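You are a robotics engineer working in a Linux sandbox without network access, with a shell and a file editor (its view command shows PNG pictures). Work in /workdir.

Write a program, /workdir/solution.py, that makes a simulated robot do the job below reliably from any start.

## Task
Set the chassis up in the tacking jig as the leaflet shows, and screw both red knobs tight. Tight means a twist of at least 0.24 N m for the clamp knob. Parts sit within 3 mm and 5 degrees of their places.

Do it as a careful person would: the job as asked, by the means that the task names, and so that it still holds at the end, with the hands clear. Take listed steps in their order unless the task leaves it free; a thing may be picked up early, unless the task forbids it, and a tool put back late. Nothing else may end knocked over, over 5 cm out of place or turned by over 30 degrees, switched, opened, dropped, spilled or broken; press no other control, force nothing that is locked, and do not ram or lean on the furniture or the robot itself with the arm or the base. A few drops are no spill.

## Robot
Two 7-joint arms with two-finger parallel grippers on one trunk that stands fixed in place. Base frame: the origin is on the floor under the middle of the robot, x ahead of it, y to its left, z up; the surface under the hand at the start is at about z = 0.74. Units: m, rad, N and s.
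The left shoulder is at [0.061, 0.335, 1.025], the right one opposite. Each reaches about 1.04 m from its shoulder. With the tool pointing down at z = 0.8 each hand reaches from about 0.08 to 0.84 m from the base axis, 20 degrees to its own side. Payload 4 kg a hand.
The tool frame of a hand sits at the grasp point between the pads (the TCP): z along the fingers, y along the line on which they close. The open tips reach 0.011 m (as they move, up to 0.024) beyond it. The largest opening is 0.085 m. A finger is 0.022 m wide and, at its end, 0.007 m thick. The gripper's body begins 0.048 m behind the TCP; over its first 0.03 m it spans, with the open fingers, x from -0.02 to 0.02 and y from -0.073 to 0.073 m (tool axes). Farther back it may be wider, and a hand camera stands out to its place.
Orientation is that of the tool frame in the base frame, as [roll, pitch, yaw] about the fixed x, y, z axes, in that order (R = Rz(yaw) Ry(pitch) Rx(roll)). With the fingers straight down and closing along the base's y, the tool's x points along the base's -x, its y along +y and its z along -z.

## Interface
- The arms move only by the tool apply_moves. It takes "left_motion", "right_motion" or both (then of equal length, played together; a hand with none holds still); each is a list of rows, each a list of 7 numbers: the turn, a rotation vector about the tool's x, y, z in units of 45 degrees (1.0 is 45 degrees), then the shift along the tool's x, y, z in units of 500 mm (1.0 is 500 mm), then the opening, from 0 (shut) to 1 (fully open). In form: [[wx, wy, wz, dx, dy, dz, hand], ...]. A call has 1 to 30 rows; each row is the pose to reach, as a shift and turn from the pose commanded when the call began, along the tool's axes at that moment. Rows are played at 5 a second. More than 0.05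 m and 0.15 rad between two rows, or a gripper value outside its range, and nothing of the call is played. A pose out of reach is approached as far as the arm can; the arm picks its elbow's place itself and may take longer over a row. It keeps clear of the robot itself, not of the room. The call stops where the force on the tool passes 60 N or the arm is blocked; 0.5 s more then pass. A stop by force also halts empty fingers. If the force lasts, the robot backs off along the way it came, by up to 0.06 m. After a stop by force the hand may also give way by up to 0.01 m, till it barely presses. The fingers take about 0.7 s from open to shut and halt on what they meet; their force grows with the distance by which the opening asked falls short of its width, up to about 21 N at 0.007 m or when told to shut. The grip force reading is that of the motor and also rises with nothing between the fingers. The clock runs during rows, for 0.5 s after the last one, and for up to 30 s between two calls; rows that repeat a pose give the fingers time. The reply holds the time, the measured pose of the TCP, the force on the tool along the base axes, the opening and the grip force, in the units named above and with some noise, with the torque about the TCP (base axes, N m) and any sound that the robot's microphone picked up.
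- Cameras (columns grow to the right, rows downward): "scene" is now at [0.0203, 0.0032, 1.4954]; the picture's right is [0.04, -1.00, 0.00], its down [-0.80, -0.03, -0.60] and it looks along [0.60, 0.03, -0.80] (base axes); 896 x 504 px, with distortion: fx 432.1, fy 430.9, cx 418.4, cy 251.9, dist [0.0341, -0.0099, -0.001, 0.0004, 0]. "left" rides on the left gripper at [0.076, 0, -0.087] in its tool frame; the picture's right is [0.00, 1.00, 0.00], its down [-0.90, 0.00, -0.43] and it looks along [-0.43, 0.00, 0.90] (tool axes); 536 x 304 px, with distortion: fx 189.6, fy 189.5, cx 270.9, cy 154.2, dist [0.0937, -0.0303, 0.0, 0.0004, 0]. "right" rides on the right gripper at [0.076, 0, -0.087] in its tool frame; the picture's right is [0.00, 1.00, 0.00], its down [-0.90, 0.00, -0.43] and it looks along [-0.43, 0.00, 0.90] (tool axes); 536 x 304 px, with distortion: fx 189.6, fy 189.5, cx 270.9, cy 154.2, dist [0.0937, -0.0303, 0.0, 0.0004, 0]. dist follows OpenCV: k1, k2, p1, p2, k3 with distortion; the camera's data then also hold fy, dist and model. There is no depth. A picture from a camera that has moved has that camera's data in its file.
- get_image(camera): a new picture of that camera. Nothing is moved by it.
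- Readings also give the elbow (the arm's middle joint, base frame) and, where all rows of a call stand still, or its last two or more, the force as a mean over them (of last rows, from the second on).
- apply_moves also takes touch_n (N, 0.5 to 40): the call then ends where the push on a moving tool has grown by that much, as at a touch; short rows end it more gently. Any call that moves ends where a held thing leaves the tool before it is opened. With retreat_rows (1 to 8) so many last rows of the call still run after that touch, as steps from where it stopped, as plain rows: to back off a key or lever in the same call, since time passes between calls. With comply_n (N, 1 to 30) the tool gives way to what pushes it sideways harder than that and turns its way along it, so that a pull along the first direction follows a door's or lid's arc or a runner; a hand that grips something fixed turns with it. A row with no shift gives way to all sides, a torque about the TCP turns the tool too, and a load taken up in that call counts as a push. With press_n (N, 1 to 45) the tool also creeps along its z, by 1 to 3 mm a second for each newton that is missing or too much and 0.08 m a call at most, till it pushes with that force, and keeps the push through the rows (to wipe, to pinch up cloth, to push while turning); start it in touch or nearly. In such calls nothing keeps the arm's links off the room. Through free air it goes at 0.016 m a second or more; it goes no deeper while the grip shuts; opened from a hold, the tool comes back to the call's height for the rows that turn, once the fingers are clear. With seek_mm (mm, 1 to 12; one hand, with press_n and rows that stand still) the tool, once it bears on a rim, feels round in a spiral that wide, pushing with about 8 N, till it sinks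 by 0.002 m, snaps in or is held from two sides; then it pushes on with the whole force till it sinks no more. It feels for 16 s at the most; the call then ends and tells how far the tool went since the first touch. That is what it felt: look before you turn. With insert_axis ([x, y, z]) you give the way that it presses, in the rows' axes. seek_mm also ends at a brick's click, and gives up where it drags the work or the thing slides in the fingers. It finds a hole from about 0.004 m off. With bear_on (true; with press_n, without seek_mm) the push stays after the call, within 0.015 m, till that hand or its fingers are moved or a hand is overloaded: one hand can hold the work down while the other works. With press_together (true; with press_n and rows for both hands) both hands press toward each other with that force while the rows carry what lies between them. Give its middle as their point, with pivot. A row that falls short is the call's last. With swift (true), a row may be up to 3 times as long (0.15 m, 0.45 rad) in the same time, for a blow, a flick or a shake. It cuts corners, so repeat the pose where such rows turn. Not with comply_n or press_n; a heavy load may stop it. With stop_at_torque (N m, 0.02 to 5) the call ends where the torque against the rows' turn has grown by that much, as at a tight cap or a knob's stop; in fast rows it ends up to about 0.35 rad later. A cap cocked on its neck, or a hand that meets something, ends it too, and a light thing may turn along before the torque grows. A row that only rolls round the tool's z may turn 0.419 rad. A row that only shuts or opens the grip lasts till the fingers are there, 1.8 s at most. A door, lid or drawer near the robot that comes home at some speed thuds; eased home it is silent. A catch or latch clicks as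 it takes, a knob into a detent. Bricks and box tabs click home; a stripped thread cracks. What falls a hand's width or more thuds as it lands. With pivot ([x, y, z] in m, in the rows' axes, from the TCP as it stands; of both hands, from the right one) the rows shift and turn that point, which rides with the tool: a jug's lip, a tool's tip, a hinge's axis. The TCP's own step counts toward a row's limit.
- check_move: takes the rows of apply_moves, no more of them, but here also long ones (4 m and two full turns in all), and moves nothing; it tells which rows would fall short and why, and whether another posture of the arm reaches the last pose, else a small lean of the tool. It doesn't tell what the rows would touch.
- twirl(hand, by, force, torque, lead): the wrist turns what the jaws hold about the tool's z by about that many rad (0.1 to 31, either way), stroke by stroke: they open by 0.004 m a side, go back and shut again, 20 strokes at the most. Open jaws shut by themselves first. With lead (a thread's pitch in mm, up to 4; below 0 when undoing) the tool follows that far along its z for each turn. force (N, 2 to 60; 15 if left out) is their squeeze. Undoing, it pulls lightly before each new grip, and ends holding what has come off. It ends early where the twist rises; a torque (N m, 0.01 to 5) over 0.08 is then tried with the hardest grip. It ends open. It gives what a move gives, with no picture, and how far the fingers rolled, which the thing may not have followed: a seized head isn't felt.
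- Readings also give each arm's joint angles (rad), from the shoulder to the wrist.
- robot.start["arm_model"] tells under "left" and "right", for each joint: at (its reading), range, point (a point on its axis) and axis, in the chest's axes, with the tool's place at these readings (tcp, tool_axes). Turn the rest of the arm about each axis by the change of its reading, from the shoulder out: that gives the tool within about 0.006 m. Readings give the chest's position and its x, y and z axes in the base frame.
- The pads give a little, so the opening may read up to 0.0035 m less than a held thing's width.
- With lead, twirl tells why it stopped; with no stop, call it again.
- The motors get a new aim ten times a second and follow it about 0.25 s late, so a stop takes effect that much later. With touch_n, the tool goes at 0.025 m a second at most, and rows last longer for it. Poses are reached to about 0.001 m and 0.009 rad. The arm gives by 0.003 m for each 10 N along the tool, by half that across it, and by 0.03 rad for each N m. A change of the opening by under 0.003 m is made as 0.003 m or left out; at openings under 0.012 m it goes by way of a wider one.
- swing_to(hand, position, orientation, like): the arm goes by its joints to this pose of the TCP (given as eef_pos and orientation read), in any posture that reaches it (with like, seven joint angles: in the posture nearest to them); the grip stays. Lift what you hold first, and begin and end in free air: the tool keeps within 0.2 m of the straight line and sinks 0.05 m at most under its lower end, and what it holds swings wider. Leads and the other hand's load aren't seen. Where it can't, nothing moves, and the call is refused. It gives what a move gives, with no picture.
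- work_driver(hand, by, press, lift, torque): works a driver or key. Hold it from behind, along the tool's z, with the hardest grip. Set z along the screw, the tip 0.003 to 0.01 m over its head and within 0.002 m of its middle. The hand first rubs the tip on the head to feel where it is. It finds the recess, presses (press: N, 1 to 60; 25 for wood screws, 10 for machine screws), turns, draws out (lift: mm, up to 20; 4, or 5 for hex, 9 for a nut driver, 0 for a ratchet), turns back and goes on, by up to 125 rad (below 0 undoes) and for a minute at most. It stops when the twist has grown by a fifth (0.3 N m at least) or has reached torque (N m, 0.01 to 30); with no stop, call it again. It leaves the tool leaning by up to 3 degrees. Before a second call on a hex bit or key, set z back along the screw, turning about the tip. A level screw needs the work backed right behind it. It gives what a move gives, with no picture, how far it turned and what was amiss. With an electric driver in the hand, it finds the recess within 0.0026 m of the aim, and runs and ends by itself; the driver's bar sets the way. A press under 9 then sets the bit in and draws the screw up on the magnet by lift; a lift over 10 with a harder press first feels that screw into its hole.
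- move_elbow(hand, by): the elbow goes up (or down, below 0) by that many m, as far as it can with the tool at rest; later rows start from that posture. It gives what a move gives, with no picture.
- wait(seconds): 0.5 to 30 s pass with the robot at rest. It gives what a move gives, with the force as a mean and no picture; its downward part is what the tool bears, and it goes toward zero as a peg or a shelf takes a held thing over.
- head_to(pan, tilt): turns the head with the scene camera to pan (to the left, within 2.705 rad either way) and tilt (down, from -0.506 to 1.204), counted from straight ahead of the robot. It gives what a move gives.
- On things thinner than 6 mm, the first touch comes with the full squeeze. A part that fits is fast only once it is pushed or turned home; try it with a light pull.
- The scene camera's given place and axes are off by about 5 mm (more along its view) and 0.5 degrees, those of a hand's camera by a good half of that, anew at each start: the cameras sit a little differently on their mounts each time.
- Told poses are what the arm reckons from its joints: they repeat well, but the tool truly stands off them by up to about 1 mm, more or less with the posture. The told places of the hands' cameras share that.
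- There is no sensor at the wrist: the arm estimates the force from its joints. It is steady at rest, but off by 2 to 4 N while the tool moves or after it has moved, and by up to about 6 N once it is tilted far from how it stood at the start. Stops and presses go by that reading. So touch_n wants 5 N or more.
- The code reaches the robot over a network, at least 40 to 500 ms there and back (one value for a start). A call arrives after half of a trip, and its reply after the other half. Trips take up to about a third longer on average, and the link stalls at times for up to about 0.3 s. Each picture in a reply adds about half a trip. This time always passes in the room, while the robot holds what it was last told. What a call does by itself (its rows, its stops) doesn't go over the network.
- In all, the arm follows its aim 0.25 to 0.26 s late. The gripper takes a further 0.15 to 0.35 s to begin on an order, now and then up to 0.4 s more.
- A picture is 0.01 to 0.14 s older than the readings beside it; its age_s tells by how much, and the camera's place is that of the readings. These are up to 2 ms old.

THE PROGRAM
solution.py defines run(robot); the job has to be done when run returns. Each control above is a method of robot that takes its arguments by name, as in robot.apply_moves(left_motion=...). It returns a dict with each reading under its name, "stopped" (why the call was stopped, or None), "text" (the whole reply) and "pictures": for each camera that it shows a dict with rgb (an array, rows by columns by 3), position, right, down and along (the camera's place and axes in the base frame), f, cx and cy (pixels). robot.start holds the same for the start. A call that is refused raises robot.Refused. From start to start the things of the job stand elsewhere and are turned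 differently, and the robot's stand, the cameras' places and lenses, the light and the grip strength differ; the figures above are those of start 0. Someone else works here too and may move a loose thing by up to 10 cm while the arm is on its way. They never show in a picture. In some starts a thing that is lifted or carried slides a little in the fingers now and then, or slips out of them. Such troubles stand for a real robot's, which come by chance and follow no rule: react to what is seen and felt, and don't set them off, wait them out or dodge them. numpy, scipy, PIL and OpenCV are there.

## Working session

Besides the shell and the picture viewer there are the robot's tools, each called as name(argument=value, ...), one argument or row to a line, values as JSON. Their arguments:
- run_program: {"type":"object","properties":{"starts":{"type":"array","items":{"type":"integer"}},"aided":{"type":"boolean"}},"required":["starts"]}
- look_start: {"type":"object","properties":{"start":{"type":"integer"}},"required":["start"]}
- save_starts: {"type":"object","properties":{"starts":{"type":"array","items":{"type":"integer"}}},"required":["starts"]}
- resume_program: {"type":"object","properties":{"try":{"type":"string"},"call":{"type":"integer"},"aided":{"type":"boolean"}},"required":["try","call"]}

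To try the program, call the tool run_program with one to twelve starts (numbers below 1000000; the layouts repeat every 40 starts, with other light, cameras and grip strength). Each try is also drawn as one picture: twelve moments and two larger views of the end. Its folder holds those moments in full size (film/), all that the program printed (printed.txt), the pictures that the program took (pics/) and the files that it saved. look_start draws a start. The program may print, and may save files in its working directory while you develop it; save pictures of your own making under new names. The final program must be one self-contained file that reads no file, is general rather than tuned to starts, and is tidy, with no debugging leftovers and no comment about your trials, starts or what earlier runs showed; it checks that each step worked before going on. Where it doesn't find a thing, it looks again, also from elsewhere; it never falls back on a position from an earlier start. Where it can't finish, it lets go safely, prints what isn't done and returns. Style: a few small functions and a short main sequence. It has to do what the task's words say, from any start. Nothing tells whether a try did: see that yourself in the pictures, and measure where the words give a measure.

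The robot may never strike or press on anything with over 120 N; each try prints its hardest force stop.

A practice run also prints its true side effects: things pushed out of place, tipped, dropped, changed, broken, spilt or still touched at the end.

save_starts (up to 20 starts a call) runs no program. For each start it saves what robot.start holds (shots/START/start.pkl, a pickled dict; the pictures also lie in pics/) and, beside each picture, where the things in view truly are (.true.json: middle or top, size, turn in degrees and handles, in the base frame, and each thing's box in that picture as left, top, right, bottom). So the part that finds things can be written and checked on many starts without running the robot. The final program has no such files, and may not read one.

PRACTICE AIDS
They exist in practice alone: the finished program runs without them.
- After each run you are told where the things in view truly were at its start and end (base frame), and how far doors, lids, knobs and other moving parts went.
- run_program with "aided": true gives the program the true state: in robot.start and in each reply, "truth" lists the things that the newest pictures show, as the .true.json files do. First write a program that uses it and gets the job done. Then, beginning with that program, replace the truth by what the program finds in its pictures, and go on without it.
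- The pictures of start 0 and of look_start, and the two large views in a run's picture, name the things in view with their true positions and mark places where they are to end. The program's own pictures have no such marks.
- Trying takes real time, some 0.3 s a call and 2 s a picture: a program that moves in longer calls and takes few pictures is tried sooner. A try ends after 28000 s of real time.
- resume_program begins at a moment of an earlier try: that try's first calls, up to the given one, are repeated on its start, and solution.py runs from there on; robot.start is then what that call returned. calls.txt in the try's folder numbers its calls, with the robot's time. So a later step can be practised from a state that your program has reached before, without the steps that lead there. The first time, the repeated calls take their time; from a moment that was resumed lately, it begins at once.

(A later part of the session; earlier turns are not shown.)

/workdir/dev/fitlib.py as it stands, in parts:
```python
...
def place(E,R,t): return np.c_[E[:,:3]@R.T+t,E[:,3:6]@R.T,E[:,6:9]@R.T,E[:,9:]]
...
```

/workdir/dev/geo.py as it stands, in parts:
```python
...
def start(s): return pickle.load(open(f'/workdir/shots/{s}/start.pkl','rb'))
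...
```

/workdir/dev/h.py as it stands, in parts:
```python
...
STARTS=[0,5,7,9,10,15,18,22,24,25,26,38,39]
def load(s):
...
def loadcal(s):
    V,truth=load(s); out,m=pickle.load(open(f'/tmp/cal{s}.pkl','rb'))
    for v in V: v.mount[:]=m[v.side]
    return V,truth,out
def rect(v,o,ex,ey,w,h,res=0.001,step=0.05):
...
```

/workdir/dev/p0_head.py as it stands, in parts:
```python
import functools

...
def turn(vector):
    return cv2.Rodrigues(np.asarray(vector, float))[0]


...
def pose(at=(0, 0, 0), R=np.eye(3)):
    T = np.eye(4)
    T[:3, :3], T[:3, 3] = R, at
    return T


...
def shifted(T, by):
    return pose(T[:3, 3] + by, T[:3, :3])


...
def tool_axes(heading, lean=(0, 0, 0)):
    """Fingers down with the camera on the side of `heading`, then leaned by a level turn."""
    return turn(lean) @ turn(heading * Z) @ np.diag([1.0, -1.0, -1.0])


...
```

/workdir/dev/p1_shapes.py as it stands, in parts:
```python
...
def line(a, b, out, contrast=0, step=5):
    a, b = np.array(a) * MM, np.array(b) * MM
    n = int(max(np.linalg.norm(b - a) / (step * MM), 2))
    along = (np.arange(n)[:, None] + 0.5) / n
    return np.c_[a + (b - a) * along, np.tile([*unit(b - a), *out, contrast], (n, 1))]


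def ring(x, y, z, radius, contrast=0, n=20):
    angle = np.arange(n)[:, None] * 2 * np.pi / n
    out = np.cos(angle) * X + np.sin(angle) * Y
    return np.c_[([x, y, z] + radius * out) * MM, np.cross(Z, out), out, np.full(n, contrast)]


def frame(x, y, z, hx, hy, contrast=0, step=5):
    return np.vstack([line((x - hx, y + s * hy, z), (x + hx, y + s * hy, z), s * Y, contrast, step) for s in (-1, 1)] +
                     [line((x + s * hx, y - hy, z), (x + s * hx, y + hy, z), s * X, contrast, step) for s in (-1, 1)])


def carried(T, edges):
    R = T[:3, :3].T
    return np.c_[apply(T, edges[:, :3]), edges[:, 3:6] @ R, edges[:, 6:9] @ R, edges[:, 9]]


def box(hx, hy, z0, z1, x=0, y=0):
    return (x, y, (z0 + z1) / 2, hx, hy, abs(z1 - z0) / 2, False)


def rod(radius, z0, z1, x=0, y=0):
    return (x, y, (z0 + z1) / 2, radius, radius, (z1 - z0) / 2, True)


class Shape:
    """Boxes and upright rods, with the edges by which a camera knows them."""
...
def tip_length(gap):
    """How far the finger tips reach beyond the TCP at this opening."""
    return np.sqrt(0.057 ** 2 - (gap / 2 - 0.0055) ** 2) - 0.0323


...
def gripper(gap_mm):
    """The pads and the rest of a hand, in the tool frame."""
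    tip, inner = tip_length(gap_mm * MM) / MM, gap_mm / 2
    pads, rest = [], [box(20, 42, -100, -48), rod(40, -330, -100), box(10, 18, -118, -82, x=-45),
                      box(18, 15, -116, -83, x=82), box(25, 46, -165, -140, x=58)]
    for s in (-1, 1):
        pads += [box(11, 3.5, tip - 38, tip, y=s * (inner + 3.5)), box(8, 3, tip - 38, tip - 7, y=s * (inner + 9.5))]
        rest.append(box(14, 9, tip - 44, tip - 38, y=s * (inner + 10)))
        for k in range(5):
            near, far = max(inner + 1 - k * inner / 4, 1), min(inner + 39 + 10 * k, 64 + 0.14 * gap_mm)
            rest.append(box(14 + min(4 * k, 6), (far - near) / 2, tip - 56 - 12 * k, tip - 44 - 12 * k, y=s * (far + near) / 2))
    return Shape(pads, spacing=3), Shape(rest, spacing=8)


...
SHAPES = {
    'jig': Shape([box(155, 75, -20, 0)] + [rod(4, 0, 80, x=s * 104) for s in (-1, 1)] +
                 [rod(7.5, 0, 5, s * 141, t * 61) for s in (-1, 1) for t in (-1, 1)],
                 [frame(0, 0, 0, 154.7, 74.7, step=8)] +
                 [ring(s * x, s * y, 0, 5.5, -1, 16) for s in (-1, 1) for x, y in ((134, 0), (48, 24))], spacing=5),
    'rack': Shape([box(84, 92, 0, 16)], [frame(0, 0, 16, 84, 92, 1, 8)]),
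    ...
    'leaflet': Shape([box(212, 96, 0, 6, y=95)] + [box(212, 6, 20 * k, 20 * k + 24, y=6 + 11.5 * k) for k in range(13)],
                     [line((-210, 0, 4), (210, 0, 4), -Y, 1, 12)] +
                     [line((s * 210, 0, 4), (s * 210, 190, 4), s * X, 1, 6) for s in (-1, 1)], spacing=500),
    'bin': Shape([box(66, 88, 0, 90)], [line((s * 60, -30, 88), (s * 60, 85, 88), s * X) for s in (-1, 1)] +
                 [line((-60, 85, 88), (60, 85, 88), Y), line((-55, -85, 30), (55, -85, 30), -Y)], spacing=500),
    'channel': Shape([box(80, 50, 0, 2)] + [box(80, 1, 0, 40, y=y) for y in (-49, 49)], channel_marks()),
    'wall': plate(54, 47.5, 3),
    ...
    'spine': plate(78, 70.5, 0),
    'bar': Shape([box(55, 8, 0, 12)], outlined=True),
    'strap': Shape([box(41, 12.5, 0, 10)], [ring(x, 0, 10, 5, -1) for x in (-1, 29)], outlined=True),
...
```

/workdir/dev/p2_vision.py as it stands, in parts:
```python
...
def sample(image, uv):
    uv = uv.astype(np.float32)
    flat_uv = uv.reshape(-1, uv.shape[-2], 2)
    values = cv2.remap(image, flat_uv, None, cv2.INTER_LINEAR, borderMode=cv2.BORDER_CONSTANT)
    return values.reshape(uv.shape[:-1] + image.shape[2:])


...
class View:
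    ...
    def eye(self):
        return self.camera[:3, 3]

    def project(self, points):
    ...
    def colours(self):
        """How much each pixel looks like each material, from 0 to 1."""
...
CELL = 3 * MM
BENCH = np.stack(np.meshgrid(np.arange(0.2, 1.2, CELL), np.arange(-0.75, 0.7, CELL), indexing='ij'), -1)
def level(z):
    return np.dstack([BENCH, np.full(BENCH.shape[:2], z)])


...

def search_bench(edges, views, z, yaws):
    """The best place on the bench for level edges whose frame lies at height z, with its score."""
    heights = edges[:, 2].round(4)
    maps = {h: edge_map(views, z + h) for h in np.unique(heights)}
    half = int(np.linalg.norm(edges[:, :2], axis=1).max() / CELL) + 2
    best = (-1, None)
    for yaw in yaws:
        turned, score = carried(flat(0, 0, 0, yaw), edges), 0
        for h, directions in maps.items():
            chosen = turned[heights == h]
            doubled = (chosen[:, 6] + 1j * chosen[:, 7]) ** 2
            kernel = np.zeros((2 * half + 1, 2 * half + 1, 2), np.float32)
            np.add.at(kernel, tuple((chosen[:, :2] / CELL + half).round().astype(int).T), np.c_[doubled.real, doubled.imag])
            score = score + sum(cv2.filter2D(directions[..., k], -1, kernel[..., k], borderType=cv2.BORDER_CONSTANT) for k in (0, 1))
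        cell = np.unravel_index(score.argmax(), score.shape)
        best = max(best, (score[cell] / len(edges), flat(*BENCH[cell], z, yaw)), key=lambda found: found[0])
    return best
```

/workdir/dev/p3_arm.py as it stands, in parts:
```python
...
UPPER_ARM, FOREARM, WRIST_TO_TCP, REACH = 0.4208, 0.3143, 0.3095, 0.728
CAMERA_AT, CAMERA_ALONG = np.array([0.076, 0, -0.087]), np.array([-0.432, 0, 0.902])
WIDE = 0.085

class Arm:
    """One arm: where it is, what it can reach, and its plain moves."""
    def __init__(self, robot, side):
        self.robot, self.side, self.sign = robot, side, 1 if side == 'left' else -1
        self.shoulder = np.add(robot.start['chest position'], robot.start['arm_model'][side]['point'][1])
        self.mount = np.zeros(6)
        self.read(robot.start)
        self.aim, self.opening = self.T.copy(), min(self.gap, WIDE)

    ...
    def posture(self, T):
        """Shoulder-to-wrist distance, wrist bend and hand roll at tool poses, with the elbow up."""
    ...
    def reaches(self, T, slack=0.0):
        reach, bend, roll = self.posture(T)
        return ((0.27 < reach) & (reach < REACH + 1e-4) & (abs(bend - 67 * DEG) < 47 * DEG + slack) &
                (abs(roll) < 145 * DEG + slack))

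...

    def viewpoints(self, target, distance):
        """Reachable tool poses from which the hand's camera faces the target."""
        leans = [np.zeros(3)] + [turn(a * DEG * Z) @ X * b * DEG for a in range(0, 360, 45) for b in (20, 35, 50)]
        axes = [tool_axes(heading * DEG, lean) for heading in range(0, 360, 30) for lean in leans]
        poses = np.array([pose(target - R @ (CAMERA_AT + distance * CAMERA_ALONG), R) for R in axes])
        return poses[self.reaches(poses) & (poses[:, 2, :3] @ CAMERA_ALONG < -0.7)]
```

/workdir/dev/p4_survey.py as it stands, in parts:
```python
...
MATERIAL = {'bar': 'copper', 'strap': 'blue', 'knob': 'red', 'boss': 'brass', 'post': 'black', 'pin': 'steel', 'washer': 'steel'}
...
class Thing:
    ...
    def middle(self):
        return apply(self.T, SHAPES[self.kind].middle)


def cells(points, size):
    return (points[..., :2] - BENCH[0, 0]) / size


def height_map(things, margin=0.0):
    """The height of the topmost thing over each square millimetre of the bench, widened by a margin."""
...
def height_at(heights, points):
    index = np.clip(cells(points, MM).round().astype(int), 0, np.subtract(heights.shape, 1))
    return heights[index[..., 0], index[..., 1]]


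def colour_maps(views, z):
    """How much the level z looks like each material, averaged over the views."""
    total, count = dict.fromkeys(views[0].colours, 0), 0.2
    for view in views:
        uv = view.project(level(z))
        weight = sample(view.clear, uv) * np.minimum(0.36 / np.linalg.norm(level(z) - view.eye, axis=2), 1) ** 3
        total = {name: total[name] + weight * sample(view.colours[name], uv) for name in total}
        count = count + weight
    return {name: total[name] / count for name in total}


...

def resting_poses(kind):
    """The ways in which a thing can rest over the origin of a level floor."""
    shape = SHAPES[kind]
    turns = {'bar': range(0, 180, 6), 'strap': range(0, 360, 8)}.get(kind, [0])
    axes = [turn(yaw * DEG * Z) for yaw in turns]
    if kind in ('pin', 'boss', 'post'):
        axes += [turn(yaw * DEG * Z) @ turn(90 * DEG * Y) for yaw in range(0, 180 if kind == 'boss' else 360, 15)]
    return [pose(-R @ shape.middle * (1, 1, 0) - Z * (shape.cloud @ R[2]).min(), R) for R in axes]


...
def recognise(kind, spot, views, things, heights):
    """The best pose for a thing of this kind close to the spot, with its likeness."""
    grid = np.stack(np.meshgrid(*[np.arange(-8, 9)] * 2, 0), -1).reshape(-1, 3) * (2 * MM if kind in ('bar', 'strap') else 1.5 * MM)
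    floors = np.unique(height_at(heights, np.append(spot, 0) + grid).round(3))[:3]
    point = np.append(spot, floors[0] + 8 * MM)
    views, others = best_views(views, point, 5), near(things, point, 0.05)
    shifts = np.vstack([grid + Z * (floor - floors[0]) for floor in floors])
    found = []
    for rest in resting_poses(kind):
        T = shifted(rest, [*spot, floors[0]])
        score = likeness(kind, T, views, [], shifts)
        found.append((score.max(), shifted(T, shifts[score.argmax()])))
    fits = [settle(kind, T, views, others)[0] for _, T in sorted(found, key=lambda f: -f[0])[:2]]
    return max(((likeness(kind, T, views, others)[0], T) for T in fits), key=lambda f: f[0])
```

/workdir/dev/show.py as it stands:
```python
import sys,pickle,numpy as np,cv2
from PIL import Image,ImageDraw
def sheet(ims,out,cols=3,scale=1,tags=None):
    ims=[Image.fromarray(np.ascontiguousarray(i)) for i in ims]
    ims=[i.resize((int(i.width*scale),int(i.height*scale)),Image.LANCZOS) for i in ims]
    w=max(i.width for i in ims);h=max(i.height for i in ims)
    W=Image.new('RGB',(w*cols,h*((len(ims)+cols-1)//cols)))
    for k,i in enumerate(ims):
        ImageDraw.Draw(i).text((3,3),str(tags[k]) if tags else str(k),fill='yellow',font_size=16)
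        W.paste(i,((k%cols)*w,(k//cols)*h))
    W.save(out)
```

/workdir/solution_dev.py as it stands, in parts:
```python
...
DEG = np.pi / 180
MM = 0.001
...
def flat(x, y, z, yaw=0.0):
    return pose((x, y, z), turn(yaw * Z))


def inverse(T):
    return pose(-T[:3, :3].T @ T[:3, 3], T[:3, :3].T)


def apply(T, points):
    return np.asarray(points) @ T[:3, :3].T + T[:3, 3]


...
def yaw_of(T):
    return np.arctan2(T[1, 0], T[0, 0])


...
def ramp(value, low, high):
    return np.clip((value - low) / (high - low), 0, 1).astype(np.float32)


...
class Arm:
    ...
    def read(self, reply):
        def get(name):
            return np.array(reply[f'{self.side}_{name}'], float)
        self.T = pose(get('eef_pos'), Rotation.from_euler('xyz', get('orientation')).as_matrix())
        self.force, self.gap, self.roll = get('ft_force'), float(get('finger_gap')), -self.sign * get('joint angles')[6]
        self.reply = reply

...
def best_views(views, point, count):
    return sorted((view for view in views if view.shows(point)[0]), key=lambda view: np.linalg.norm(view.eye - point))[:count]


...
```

View /workdir/v/a.png

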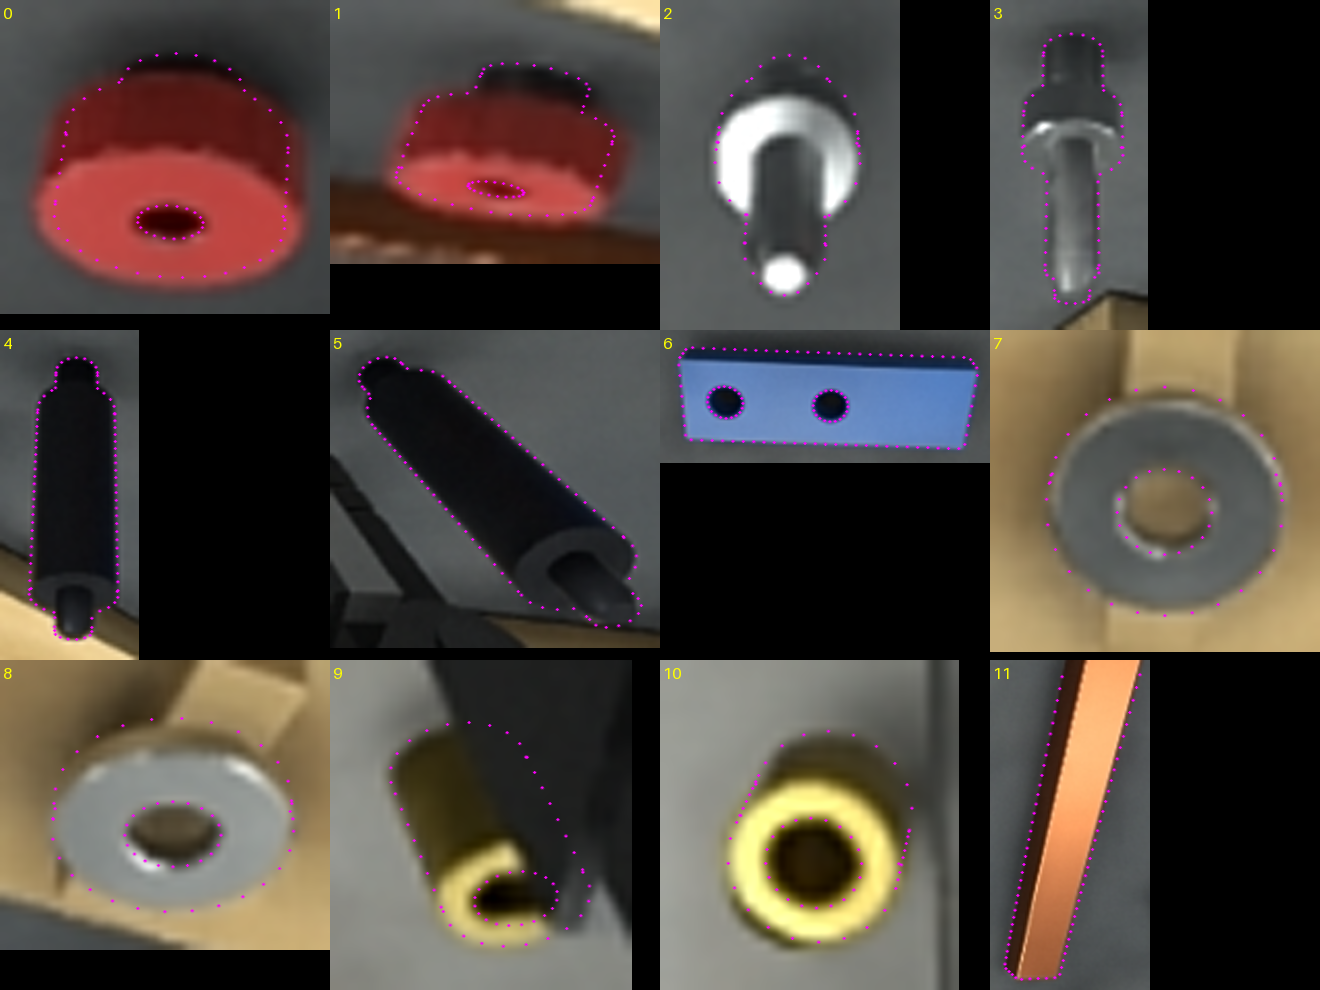

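```bash
cd /workdir/dev; python - <<'E'
s=open('p1_shapes.py').read()
a=s.index("    'bar': Shape(")
s=s[:a]+"""    'bar': Shape([box(55, 8, 0, 12)], [frame(0, 0, 12, 55, 8, step=3)], outlined=True),
    'strap': Shape([box(41, 12.5, 0, 10)], [frame(0, 0, 10, 41, 12.5, step=4)] + [ring(x, 0, 10, 5, -1) for x in (-1, 29)],
                   outlined=True),
    'pin': Shape([rod(5, 0, 12), rod(8, 12, 20), rod(4, 20, 40), rod(2.6, 40, 44)], [ring(0, 0, 20, 8)], outlined=True),
    'boss': Shape([rod(8, 0, 16)], [ring(0, 0, z, r, c) for z in (0, 16) for r, c in ((8, 0), (4.4, -1))], outlined=True),
    'post': Shape([rod(5, 0, 12), rod(9, 12, 60), rod(3.7, 60, 68)], outlined=True),
    'washer': Shape([rod(11.5, 0, 4)], [ring(0, 0, 4, 11.3), ring(0, 0, 4, 4.7)], outlined=True),
    'knob': Shape([rod(8.5, 0, 8), rod(16, 8, 20)], [ring(0, 0, 20, 16), ring(0, 0, 20, 4, -1)], outlined=True),
}
"""
s=s.replace("""[line((-210, 0, 4), (210, 0, 4), -Y, 1, 12)] +
                     [line((s * 210, 0, 4), (s * 210, 190, 4), s * X, 1, 6) for s in (-1, 1)]""","""[line((-210, 0, 4), (210, 0, 4), -Y, step=12)] +
                     [line((s * 210, 0, 4), (s * 210, 190, 4), s * X) for s in (-1, 1)]""")
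open('p1_shapes.py','w').write(s)

s=open('p2_vision.py').read()
s=s.replace('''def search_bench(edges, views, z, yaws):
    """The best place on the bench for level edges whose frame lies at height z, with its score."""''','''def search_bench(edges, views, z, yaws, allowed=1):
    """The best allowed place on the bench for level edges whose frame lies at height z, with its score."""''')
s=s.replace("cell = np.unravel_index(score.argmax(), score.shape)\n        best = max(best, (score[cell] / len(edges), flat(*BENCH[cell], z, yaw))","score = score * allowed / len(edges)\n        cell = np.unravel_index(score.argmax(), score.shape)\n        best = max(best, (score[cell], flat(*BENCH[cell], z, yaw * DEG))")
s=s.replace("carried(flat(0, 0, 0, yaw), edges), 0","carried(flat(0, 0, 0, yaw * DEG), edges), 0")
open('p2_vision.py','w').write(s)

s=open('p4_survey.py').read()
a=s.index("def colour_maps"); b=s.index("def resting_poses")
s=s[:a]+'''def colour_maps(views, z, screens=()):
    """How much the level z looks like each material, averaged over the views that the screens leave free."""
    total, count, points = dict.fromkeys(views[0].colours, 0), 0.2, level(z)
    for view in views:
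        uv = view.project(points)
        weight = sample(view.clear, uv) * np.minimum(0.36 / np.linalg.norm(points - view.eye, axis=2), 1) ** 3
        for screen in screens:
            corners = apply(screen.T, SHAPES[screen.kind].cloud) - view.eye
            shadow = view.eye + corners * np.clip((z - view.eye[2]) / np.minimum(corners[:, 2:], -1e-3), 1, 10)
            cv2.fillConvexPoly(weight, cv2.convexHull(cells(shadow, CELL)[:, ::-1].round().astype(np.int32)), 0)
        total = {name: total[name] + weight * sample(view.colours[name], uv) for name in total}
        count = count + weight
    return {name: total[name] / count for name in total}


def likely_spots(kind, maps, allowed, count):
    """The allowed places where the material of this kind is densest."""
    blur = max(0.3 * SHAPES[kind].radius, 4 * MM) / CELL
    density = np.max([cv2.GaussianBlur(colours[MATERIAL[kind]], (0, 0), blur) for colours in maps], axis=0)
    peaks = allowed & (density == cv2.dilate(density, np.ones((9, 9)))) & (density > 0.05)
    return BENCH[peaks][np.argsort(-density[peaks])[:count]]


'''+s[b:]
open('p4_survey.py','w').write(s)
E
cat > t4.py <<'E'
from h import *
PL=[('wall',flat(-.02,.057,.008)),('wall',flat(-.02,.019,.008)),('divider',flat(-.02,-.019,.008)),('divider',flat(-.02,-.057,.008)),('spine',flat(.064,0,.008,np.pi/2))]
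ims=[]
for s in [int(a) for a in sys.argv[1:]] or STARTS:
    V,truth,J=loadcal(s); H=V[:-1]; big=pickle.load(open(f'/tmp/big{s}.pkl','rb'))
    uv=apply(inverse(big['jig']),level(0.76)); ok=(abs(uv[...,0]-0.03)<0.62)&(uv[...,1]>-0.42)&(uv[...,1]<0.41)
    blue=cv2.GaussianBlur(colour_maps(H,0.78)['blue'],(0,0),12)
    big['bin']=search_bench(SHAPES['bin'].marks,H,0.74,range(-120,-59,3),blue*ok)[1]
    big['leaflet']=search_bench(SHAPES['leaflet'].marks,H,0.74,range(-110,-69,2),ok&(uv[...,1]>0.12)&(uv[...,1]<0.3))[1]
    print(s,[(k,apply(inverse(big['jig']),big[k][:3,3]),round(yaw_of(big[k])/DEG)) for k in('bin','leaflet')])
    things=[Thing(k,T) for k,T in big.items()]+[Thing(k,big['rack']@T) for k,T in PL]
    screens=[x for x in things if x.kind in('leaflet','bin')]
    maps=[colour_maps(H,z,screens) for z in (0.75,0.768,0.79)]
    for kind in ('bar','strap','knob','post','boss','washer','pin'):
        t=time.time(); heights=height_map(things); allowed=ok&(height_at(height_map(screens,0.006),BENCH)<0.741)
        spots=likely_spots(kind,maps,allowed,12 if kind=='pin' else 4)
        if kind=='washer': spots=apply(big['block'],[[.026,-.025,0],[.078,-.025,0]])[:,:2]
        R=sorted([(*recognise(kind,p,H,things,heights),i) for i,p in enumerate(spots)],key=lambda f:-f[0])
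        tr=[x for x in truth if x['kind']==kind]; msg=''; bad=len(R)<2 or R[1][0]<0.55 or (len(R)>2 and R[2][0]>0.42)
        for n,(sc,T,i) in enumerate(R[:3]):
            m=Thing(kind,T).middle; e=min([m-x['centre'] for x in tr],key=np.linalg.norm) if tr else m*0
            if n<2 and len(tr)==2 and (np.linalg.norm(e)>0.0035 or T[2,2]<0.999 or any(x['tilt'] for x in tr)): bad=True
            msg+=f" | #{i} {sc:.2f} t{np.arccos(min(T[2,2],1))/DEG:.0f} "+(str((e*1000).round().astype(int)) if np.linalg.norm(e)<0.02 and tr else f'@{m}')
        if bad: print('  ',kind,[x['tilt'] for x in tr if x['tilt']],msg)
        things+=[Thing(kind,T) for _,T,_ in R[:2]]
    pickle.dump([(x.kind,x.T) for x in things],open(f'/tmp/things{s}.pkl','wb'))
E
(python t4.py 0 5 7 9 10 15 18 > /tmp/o1 & python t4.py 22 24 25 26 38 39 > /tmp/o2; wait); cat /tmp/o1 /tmp/o2
```

```text
0 [('bin', array([ 0.566,  0.306, -0.02 ]), -93), ('leaflet', array([ 0.056,  0.209, -0.02 ]), -94)]
   post []  | #1 0.79 t0 [ 1  0 -1] | #0 0.74 t0 [ 1  0 -1] | #3 0.55 t90 @[ 0.199 -0.039  0.749]
5 [('bin', array([ 0.561,  0.287, -0.02 ]), -96), ('leaflet', array([-0.018,  0.197, -0.02 ]), -90)]
   strap []  | #0 0.89 t0 @[ 0.448 -0.036  0.744] | #1 0.89 t0 [ 0  2 -1] | #3 0.56 t0 @[ 1.031 -0.488  0.745]
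   post []  | #3 0.68 t0 [ 0  1 -1] | #2 0.38 t90 @[ 0.926 -0.429  0.749] | #1 0.38 t90 @[ 0.917 -0.423  0.749]
   boss [90]  | #1 0.70 t0 [ 0  2 -1] | #0 0.45 t90 [0 1 0] | #2 0.09 t90 @[ 0.757 -0.263  0.766]
   pin [90]  | #0 0.50 t90 [0 2 0] | #1 0.49 t0 [-1  2  0] | #9 0.34 t3 @[0.371 0.388 0.758]
7 [('bin', array([ 0.567,  0.312, -0.02 ]), -93), ('leaflet', array([-0.009,  0.213, -0.02 ]), -92)]
   boss [90]  | #1 0.71 t0 [ 1  1 -1] | #0 0.53 t90 [ 2  2 -1] | #2 0.38 t85 @[ 0.921 -0.322  0.743]
   pin []  | #1 0.59 t0 [2 1 0] | #0 0.49 t0 [2 2 0] | #7 0.38 t4 @[ 0.667 -0.121  0.775]
9 [('bin', array([ 0.567,  0.306, -0.019]), -93), ('leaflet', array([ 0.033,  0.207, -0.019]), -90)]
   post []  | #0 0.78 t0 [ 1 -1 -1] | #3 0.55 t0 [ 0 -1 -1] | #2 0.50 t90 @[ 0.199 -0.03   0.749]
   boss [90]  | #0 0.67 t0 [ 0  0 -1] | #1 0.51 t90 [ 1  0 -1] | #2 0.17 t90 @[0.939 0.306 0.748]
   pin [90]  | #0 0.62 t0 [1 0 0] | #4 0.51 t91 @[0.669 0.016 0.757] | #1 0.46 t90 [1 1 0]
10 [('bin', array([ 0.564,  0.277, -0.02 ]), -96), ('leaflet', array([ 0.012,  0.191, -0.02 ]), -92)]
   strap []  | #1 0.86 t0 [0 0 0] | #0 0.85 t0 [-1  0  0] | #2 0.50 t0 @[ 0.985 -0.489  0.835]
   post []  | #0 0.76 t0 [ 1  0 -1] | #3 0.69 t1 [0 1 2] | #1 0.45 t90 @[0.249 0.073 0.749]
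   boss [12]  | #1 0.76 t9 [1 0 0] | #0 0.72 t0 [1 0 0] | #3 0.17 t90 @[ 0.805 -0.328  0.766]
15 [('bin', array([ 0.567,  0.307, -0.02 ]), -93), ('leaflet', array([ 0.036,  0.198, -0.02 ]), -88)]
   post []  | #0 0.85 t0 [ 0 -1 -1] | #2 0.74 t0 [ 1  0 -1] | #1 0.63 t89 @[0.192 0.285 0.743]
18 [('bin', array([ 0.566,  0.304, -0.02 ]), -93), ('leaflet', array([ 0.074,  0.21 , -0.02 ]), -88)]
   strap []  | #0 0.88 t0 [-1  1  0] | #3 0.33 t9 @[ 0.955 -0.551  0.84 ] | #2 0.32 t0 @[ 0.861 -0.543  0.835]
   pin [5]  | #0 0.71 t0 [-1  1  0] | #1 0.58 t6 [-1  0 -1] | #5 0.44 t87 @[ 0.667 -0.134  0.758]
22 [('bin', array([ 0.565,  0.277, -0.02 ]), -96), ('leaflet', array([ 0.022,  0.214, -0.02 ]), -90)]
   bar []  | #0 0.88 t0 [ 1 -1 -1] | #1 0.76 t0 [ 1  0 -1] | #2 0.61 t0 [-6  0 -1]
   strap []  | #0 0.91 t0 [ 1  0 -1] | #1 0.90 t0 @[ 0.669 -0.177  0.744] | #3 0.68 t3 @[ 1.107 -0.421  0.745]
   post []  | #0 0.78 t0 [ 0  0 -1] | #1 0.67 t0 [ 1 -1 -1] | #2 0.62 t0 @[0.298 0.266 0.774]
24 [('bin', array([ 0.56 ,  0.291, -0.02 ]), -96), ('leaflet', array([ 0.05 ,  0.195, -0.02 ]), -84)]
   bar []  | #0 0.88 t0 [0 0 0] | #1 0.75 t0 [ 1  0 -1] | #2 0.43 t15 @[0.829 0.331 0.785]
   post []  | #0 0.81 t0 [ 0  0 -1] | #2 0.38 t90 @[ 0.971 -0.48   0.749] | #1 0.32 t90 @[ 1.003 -0.474  0.749]
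   pin [6]  | #0 0.70 t0 [ 1  0 -1] | #1 0.58 t7 [ 1  0 -1] | #6 0.32 t109 @[0.705 0.069 0.764]
25 [('bin', array([ 0.568,  0.303, -0.02 ]), -93), ('leaflet', array([-0.014,  0.201, -0.02 ]), -90)]
   bar []  | #0 0.78 t3 [-1  1  0] | #1 0.75 t0 [ 0 -3  0] | #2 0.20 t0 @[0.657 0.336 0.762]
   post [90]  | #0 0.76 t0 [-1  0 -1] | #2 0.14 t90 @[0.223 0.001 0.749] | #3 0.12 t90 @[0.223 0.001 0.749]
   pin []  | #0 0.75 t0 [0 1 0] | #3 0.57 t0 [0 0 0] | #4 0.52 t90 @[0.338 0.431 0.748]
26 [('bin', array([ 0.561,  0.303, -0.02 ]), -93), ('leaflet', array([ 0.072,  0.198, -0.02 ]), -90)]
   strap []  | #1 0.91 t0 @[ 0.556 -0.414  0.745] | #0 0.90 t0 [1 0 1] | #3 0.45 t0 @[ 0.931 -0.534  0.836]
   post []  | #0 0.74 t0 [-1  0 -1] | #2 0.47 t90 @[0.198 0.173 0.749] | #1 0.19 t90 @[0.208 0.116 0.749]
   boss []  | #0 0.80 t0 [0 0 0] | #1 0.80 t4 [ 0  0 -1] | #3 0.08 t0 @[1.026 0.105 0.748]
38 [('bin', array([ 0.565,  0.303, -0.02 ]), -93), ('leaflet', array([ 0.001,  0.202, -0.02 ]), -90)]
   bar []  | #0 0.76 t0 [-1  0 -1] | #1 0.71 t13 [1 0 1] | #2 0.27 t0 @[0.673 0.345 0.762]
   post []  | #0 0.69 t0 [ 0 -1 -1] | #2 0.39 t88 @[ 0.199 -0.193  0.752] | #3 0.22 t90 @[ 0.202 -0.163  0.749]
39 [('bin', array([ 0.56 ,  0.287, -0.02 ]), -99), ('leaflet', array([-0.088,  0.196, -0.02 ]), -96)]
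   bar []  | #1 0.73 t0 [-1  0  0] | #0 0.64 t0 [ 1 11  0] | #2 0.34 t0 @[0.664 0.281 0.762]
   strap []  | #1 0.91 t0 [0 0 0] | #0 0.89 t0 @[ 0.587 -0.22   0.745] | #3 0.54 t0 @[ 1.079 -0.543  0.745]
   post []  | #1 0.85 t0 [-1  0 -1] | #0 0.73 t0 [ 0 -1 -1] | #3 0.46 t90 @[0.246 0.074 0.749]
   boss [90]  | #0 0.79 t0 [ 0 -1  0] | #1 0.58 t90 [-1  1  0] | #3 0.07 t90 @[ 1.063 -0.276  0.748]
```

```bash
cd /workdir/dev; cat > /tmp/a.py <<'E'
exec(open('/workdir/dev/h.py').read())
ims=[]
for s in (7,26):
    V,truth,J=loadcal(s); j=J[1]; c=apply(j,[.565,.305,0])
    vs=best_views(V[:-1],np.array([*c[:2],0.8]),3)
    ims+=[rect(v,[*c[:2],z],-Y,-X,0.26,0.28,0.0008,0.02) for v,z in ((vs[0],0.74),(vs[0],0.82),(vs[0],0.83),(vs[1],0.82),(vs[1],0.83))]
sheet(ims,'/workdir/v/a.png',cols=5)
E
python /tmp/a.py
```

```text
Traceback (most recent call last):
  File "/tmp/a.py", line 6, in <module>
    ims+=[rect(v,[*c[:2],z],-Y,-X,0.26,0.28,0.0008,0.02) for v,z in ((vs[0],0.74),(vs[0],0.82),(vs[0],0.83),(vs[1],0.82),(vs[1],0.83))]
                                                                                                             ~~^^^
IndexError: list index out of range
```

View /workdir/v/a.png

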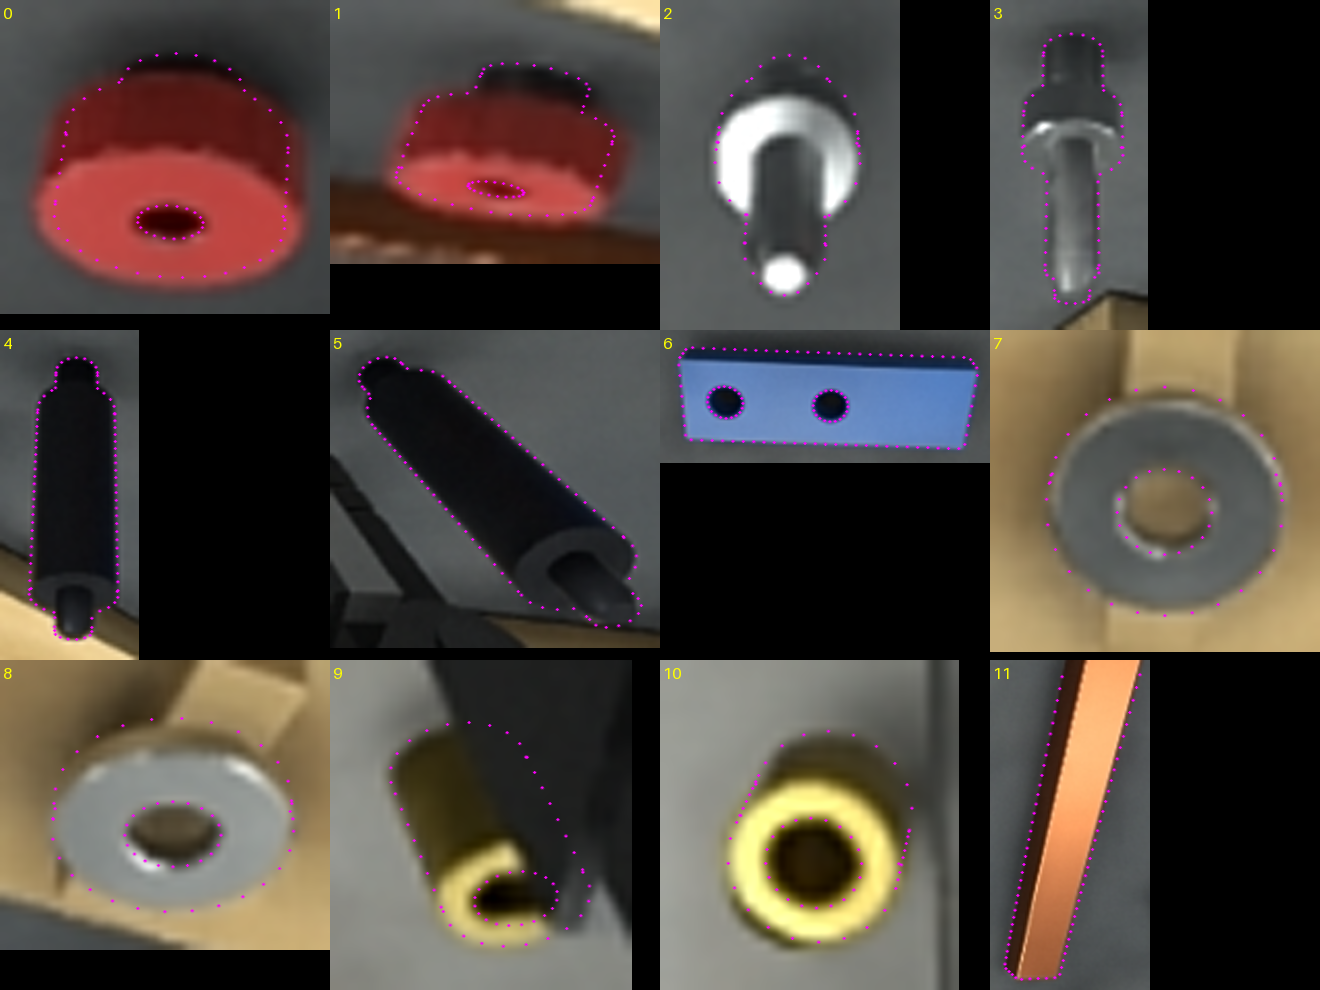

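```bash
cd /workdir/dev; sed -i 's/for s in (7,26)/for s in (25,)/' /tmp/a.py; python /tmp/a.py && echo ok
```

```text
ok
```

View /workdir/v/a.png

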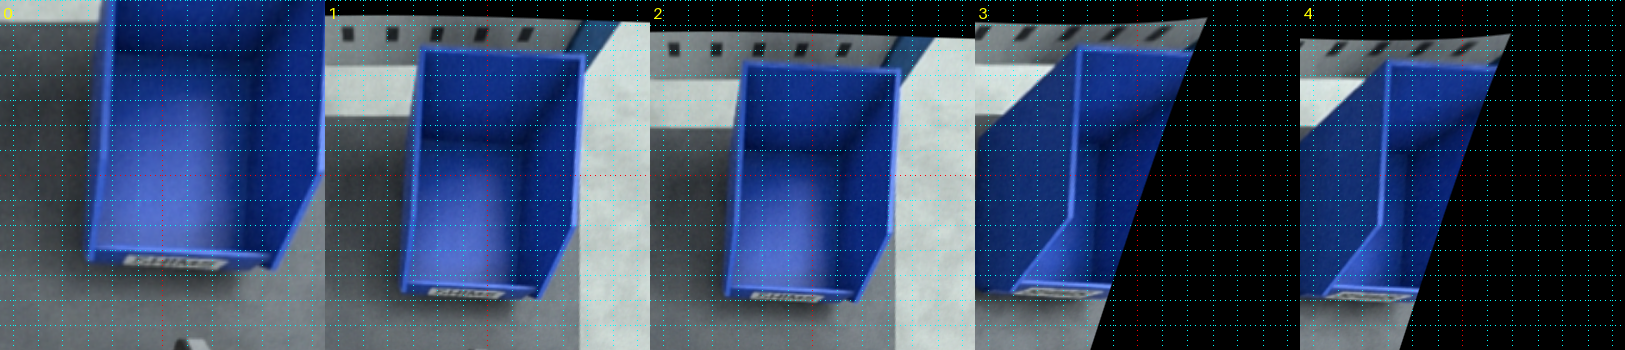

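```bash
cd /workdir/dev; python - <<'E'
s=open('p1_shapes.py').read()
a=s.index("    'bin': Shape("); b=s.index("    'channel': Shape(")
s=s[:a]+"""    'bin': Shape([box(72, 104, 0, 90)], [line((s * 63, -40, 85), (s * 63, 95, 85), s * X) for s in (-1, 1)] +
                 [line((-63, 95, 85), (63, 95, 85), Y, step=3)], spacing=500),
"""+s[b:]
s=s.replace("return Shape(pads, spacing=3), Shape(rest, spacing=8)","return Shape(pads, spacing=5), Shape(rest, spacing=10)")
open('p1_shapes.py','w').write(s)

s=open('p3_arm.py').read()
a=s.index("    def viewpoints(")
s=s[:a].rstrip()+"\n"
s=s.replace("CAMERA_AT, CAMERA_ALONG = np.array([0.076, 0, -0.087]), np.array([-0.432, 0, 0.902])\n","")
s=s.replace("""        self.mount = np.zeros(6)
""","""        self.mount, self.parked = np.zeros(6), False
        self.load, self.hold = None, None
""")
s=s.replace("""        return ((0.27 < reach) & (reach < REACH + 1e-4) & (abs(bend - 67 * DEG) < 47 * DEG + slack) &
                (abs(roll) < 145 * DEG + slack))""","""        return ((0.27 < reach) & (reach < REACH + 1e-4) & (18 * DEG - slack < bend) & (bend < 112 * DEG + slack / 2) &
                (abs(roll) < 142 * DEG + 2 * slack))""")
open('p3_arm.py','w').write(s)

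s=open('p4_survey.py').read()
s=s.replace("""    grid = np.stack(np.meshgrid(*[np.arange(-8, 9)] * 2, 0), -1).reshape(-1, 3) * (2 * MM if kind in ('bar', 'strap') else 1.5 * MM)
    floors = np.unique(height_at(heights, np.append(spot, 0) + grid).round(3))[:3]
""","""    span = 0.5 * SHAPES[kind].radius + 8 * MM
    grid = np.stack(np.meshgrid(np.arange(-span, span, 1.5 * MM), np.arange(-12, 13, 1.5) * MM, 0), -1).reshape(-1, 3)
    floors = np.unique(height_at(heights, np.append(spot, 0) + grid).round(3))[:3]
""")
s=s.replace("""    shifts = np.vstack([grid + Z * (floor - floors[0]) for floor in floors])
    found = []
    for rest in resting_poses(kind):
        T = shifted(rest, [*spot, floors[0]])
""","""    found = []
    for rest in resting_poses(kind):
        T = shifted(rest, [*spot, floors[0]])
        shifts = np.vstack([apply(flat(0, 0, floor - floors[0], np.arctan2(-T[0, 1], T[1, 1])), grid) for floor in floors])
""")
open('p4_survey.py','w').write(s)
E
cat > p5_plan.py <<'E'


# ---------------------------------------------------------------- planning grips

# Width between the pads, the plane midway between them, and the patch that they can touch: half length, foot, top (mm).
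GRIPS = {'bar': (16, 0, 54, 0, 12), 'strap': (25, 0, 40, 0, 10), 'channel': (2, 49, 19, 14, 40),
         'wall': (2, 0, 47, 0, 38), 'divider': (2, 0, 47, 0, 38), 'spine': (2, 0, 70, 0, 38),
         'pin': (16, 0, 0, 12, 20), 'boss': (16, 0, 0, 0, 16), 'post': (18, 0, 0, 12, 60),
         'washer': (23, 0, 0, 0, 4), 'knob': (32, 0, 0, 8, 20)}
ROUND = ('pin', 'boss', 'post', 'washer', 'knob')
PLATES = ('wall', 'divider', 'spine')
Plan = collections.namedtuple('Plan', 'cost arm pick place opening')


@functools.cache
def symmetries(kind):
    """The turns that leave a part looking the same."""
    yaws = range(0, 360, 15) if kind in ROUND else [0] if kind == 'strap' else [0, 180]
    turns = [flat(0, 0, 0, yaw * DEG) for yaw in yaws]
    if kind in ('bar', 'strap', 'boss', 'washer'):
        turns += [T @ pose(Z * SHAPES[kind].height, turn(np.pi * X)) for T in turns]
    return np.array(turns)


@functools.cache
def grips(kind):
    """Tool poses in the part's frame that hold it, each with a cost for a small or lopsided hold."""
    width, plane, half, foot, top = np.array(GRIPS[kind]) * MM
    patch = np.stack(np.meshgrid(np.arange(-half, half + 1e-6, 2 * MM), plane, np.arange(foot + MM / 2, top, MM)), -1).reshape(-1, 3)
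    ample = (10 if half else 1) * min(top - foot, 0.024) / MM
    steps = int((half + 0.01) / (4 * MM))
    tips = np.stack(np.meshgrid(np.arange(-steps, steps + 1) * 4 * MM, plane,
                                np.arange(max(foot - 0.0045, top - 0.03), top + 0.008, 1.5 * MM)), -1).reshape(-1, 3)
    poses, costs, most = [], [], 135 if kind in ROUND else 60
    for side in [0] if kind in ROUND else [0, np.pi]:
        for pitch in np.arange(-most, most + 1, 7.5):
            R = tool_axes(side, Y * pitch * DEG)
            on_pad = (patch - tips[:, None]) @ R
            touched = (abs(on_pad[..., 0]) < 9.5 * MM) & (abs(on_pad[..., 2] + 0.018) < 0.018)
            count = np.maximum(touched.sum(1), 1)
            lopsided, off_pad = (touched * patch[:, 0]).sum(1) / count, (touched * on_pad[..., 0]).sum(1) / count
            cost = 2 * np.maximum(1 - count / ample, 0) ** 2 + (lopsided / 0.04) ** 2 + 0.4 * (off_pad / 0.008) ** 2 + 2 * (top - tips[:, 2])
            good = count > 0.35 * ample
            poses += [pose(tip - R[:, 2] * tip_length(width), R) for tip in tips[good]]
            costs += list(cost[good])
    return np.array(poses), np.array(costs)


class Room:
    """Tells where a hand has room to come down on a part, with tight and with ample margins."""

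    def __init__(self, others, part):
        self.maps = [(height_map(others, pads * MM), height_map(others + [part], rest * MM)) for pads, rest in ((2, 5), (4, 9))]

    def tips_free(self, poses, width):
        tips = np.array([[x, y * (width / 2 + 3 * MM), tip_length(width)] for x in (-0.011, 0.011) for y in (-1, 1)])
        return above(self.maps[0][0], poses, tips, MM)

    def cost(self, poses, width, opening):
        pads, rest = gripper(round(opening / MM))
        pads = pads.cloud + Z * (tip_length(width) - tip_length(opening))
        tight, ample = (above(for_pads, poses, pads, MM) & above(for_rest, poses, rest.cloud, 4 * MM) for for_pads, for_rest in self.maps)
        return np.where(ample, 0, np.where(tight, 0.7, np.inf))


def above(heights, poses, cloud, gap):
    points = cloud @ np.swapaxes(poses[..., :3, :3], -1, -2) + poses[..., None, :3, 3]
    return (points[..., 2] > height_at(heights, points) + gap).all(-1)


def strain(arm, poses, easy_lean, rise):
    """A cost for leaning, rolling and stretching at tool poses; infinite where they or the way up are out of reach."""
    lean, camera_low = np.arccos(np.clip(-poses[..., 2, 2], -1, 1)), np.maximum(-poses[..., 2, 0], 0)
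    reach, _, roll = arm.posture(poses)
    raised = poses.copy()
    raised[..., 2, 3] += rise
    cost = (lean / easy_lean) ** 2 + camera_low ** 2 + 0.04 * roll ** 2 + 0.3 * ramp(reach, 0.70, REACH)
    return np.where(arm.reaches(poses) & arm.reaches(raised) & (lean < 61 * DEG), cost, np.inf)


def plan_transfer(arms, part, target, others, easy_lean=30 * DEG, allowed=None):
    """The easiest grip with which one of the arms can take the part and set it down at the target, or None."""
    kind, width = part.kind, GRIPS[part.kind][0] * MM
    poses, costs = grips(kind)
    if allowed is not None:
        poses, costs = poses[allowed(poses)], costs[allowed(poses)]
    ends = [(T @ symmetries(kind) @ poses[:, None], Room(others, Thing(kind, T))) for T in (part.T, target)]
    best = Plan(np.inf, None, None, None, None)
    for arm in arms:
        strains = [np.full(tools.shape[:2], np.inf) for tools, _ in ends]
        for (tools, room), cost, lean, rise in zip(ends, strains, (45 * DEG, easy_lean), (0.025, 0.045)):
            free = tools[..., 2, 2] < -0.48
            free[free] = room.tips_free(tools[free], width)
            cost[free] = strain(arm, tools[free], lean, rise)
        bound = costs + strains[0].min(1) + strains[1].min(1)
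        for opening, extra in ((max(width + 0.011, 0.014), 0), (max(width + 0.006, 0.012), 0.5)):
            for k in np.argsort(bound)[:600]:
                if bound[k] + extra >= best.cost - 0.02:
                    break
                total, chosen = costs[k] + extra, []
                for (tools, room), cost in zip(ends, strains):
                    usable = np.isfinite(cost[k])
                    options = cost[k][usable] + room.cost(tools[k][usable], width, opening)
                    total += options.min()
                    chosen.append(tools[k][usable][options.argmin()])
                    if total >= best.cost:
                        break
                else:
                    best = Plan(total, arm, *chosen, opening)
    return best if best.arm else None
E
sed -i 's/^import functools/import collections\nimport functools/' p0_head.py
cat >> h.py <<'E'
class FakeRobot:
    def __init__(s,st): s.start=pickle.load(open(f'/workdir/shots/{st}/start.pkl','rb'))
E
cat > t5.py <<'E'
from h import *
def goals(kind):
    f=lambda x,y,z,a=0:[flat(s*x*MM,s*y*MM,z*MM,a*DEG+(np.pi if s<0 else 0)) for s in (-1,1)]
    return {'bar':f(72,0,-4,90),'pin':f(48,24,-12),'channel':f(0,0,8)[:1],'boss':f(48,24,10),'wall':f(72,0,10,90),'divider':f(24,0,10,90),'spine':f(0,0,10)[:1],'post':f(134,0,-12),'strap':f(105,0,48),'washer':f(104,0,61),'knob':f(104,0,62)}[kind]
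for s in [int(a) for a in sys.argv[1:]]:
    things=[Thing(k,T) for k,T in pickle.load(open(f'/tmp/things{s}.pkl','rb'))]; jig=things[0].T
    r=FakeRobot(s); arms=[Arm(r,'left'),Arm(r,'right')]
    for t in things:
        if t.kind=='boss' and (abs(apply(inverse(jig),t.middle)[:2])<(.16,.08)).all(): t.T=flat(.35,-.05+.08*(t.T[1,3]>0.07),.74)
    for kind in ('bar','pin','channel','boss','wall','divider','spine','post','strap','washer','knob'):
        for g in goals(kind):
            part=max((t for t in things if t.kind==kind and not t.placed),key=lambda t:t.middle[1]); t0=time.time()
            p=plan_transfer(arms,part,jig@g,[t for t in things if t is not part])
            if p:
                H=inverse(part.T)@p.pick; tip=apply(H,Z*tip_length(GRIPS[kind][0]*MM))
                print(s,kind,p.arm.side,f'cost {p.cost:.2f} lean {np.arcsin(p.pick[2,0])/DEG:.0f} {np.arcsin(p.place[2,0])/DEG:.0f} head {yaw_of(p.pick)/DEG:.0f} {yaw_of(p.place)/DEG:.0f} tip',(tip*1000).round(1),p.opening,len(grips(kind)[1]),f'{time.time()-t0:.1f}s')
            else: print(s,kind,'NONE',part.middle,f'{time.time()-t0:.1f}s')
            part.T=jig@g; part.placed=True
E
python t4.py 0 5 >/dev/null; python t5.py 0
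```

```text
0 bar right cost 1.47 lean 0 0 head 3 -0 tip [-36.  -0.   6.] 0.027 8880 0.3s
0 bar NONE [ 0.91  -0.309  0.745] 0.1s
0 pin right cost 0.17 lean -0 0 head 0 90 tip [ 0.   0.  13.5] 0.027 1247 0.1s
0 pin right cost 0.18 lean 0 0 head 0 90 tip [-0.   0.  13.5] 0.027 1247 0.1s
0 channel left cost 0.10 lean 0 0 head -54 -90 tip [-0. 49. 16.] 0.014 5390 0.2s
0 boss left cost 0.24 lean 0 0 head -45 15 tip [0.  0.  4.5] 0.027 1565 0.2s
0 boss right cost 0.22 lean 0 0 head 45 15 tip [0.  0.  4.5] 0.027 1565 0.2s
0 wall left cost 1.17 lean 0 0 head -25 -0 tip [24.   0.  18.5] 0.014 13014 1.3s
0 wall left cost 1.17 lean 8 7 head -25 -0 tip [-20.  -0.  14.] 0.014 13014 0.6s
0 divider left cost 0.06 lean 0 0 head -25 -0 tip [-0. -0. 14.] 0.014 13014 0.9s
0 divider left cost 0.06 lean 0 0 head -25 -0 tip [ 0.  0. 14.] 0.014 13014 0.1s
0 spine left cost 0.16 lean -0 0 head 65 -90 tip [ 0.  -0.  12.5] 0.014 19124 1.5s
0 post left cost 0.94 lean 23 22 head -30 -60 tip [ 3.5 -2.  39. ] 0.029 2267 0.3s
0 post right cost 0.10 lean 0 0 head 0 90 tip [ 0. -0. 36.] 0.029 2267 0.2s
0 strap left cost 0.40 lean -0 0 head -118 -90 tip [-0.  0.  3.] 0.036000000000000004 6132 0.2s
0 strap right cost 0.36 lean -0 0 head 58 90 tip [-0. -0.  3.] 0.036000000000000004 6132 0.1s
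0 washer right cost 0.25 lean 7 7 head 0 45 tip [-0. -0.  0.] 0.034 967 0.1s
0 washer right cost 0.01 lean 0 0 head 0 30 tip [-0. -0. -0.] 0.034 967 0.1s
0 knob right cost 0.40 lean 15 15 head 0 45 tip [ 0. -0.  8.] 0.043 1387 0.1s
0 knob right cost 0.14 lean 7 7 head -15 30 tip [ 0. -0.  8.] 0.043 1387 0.1s
```

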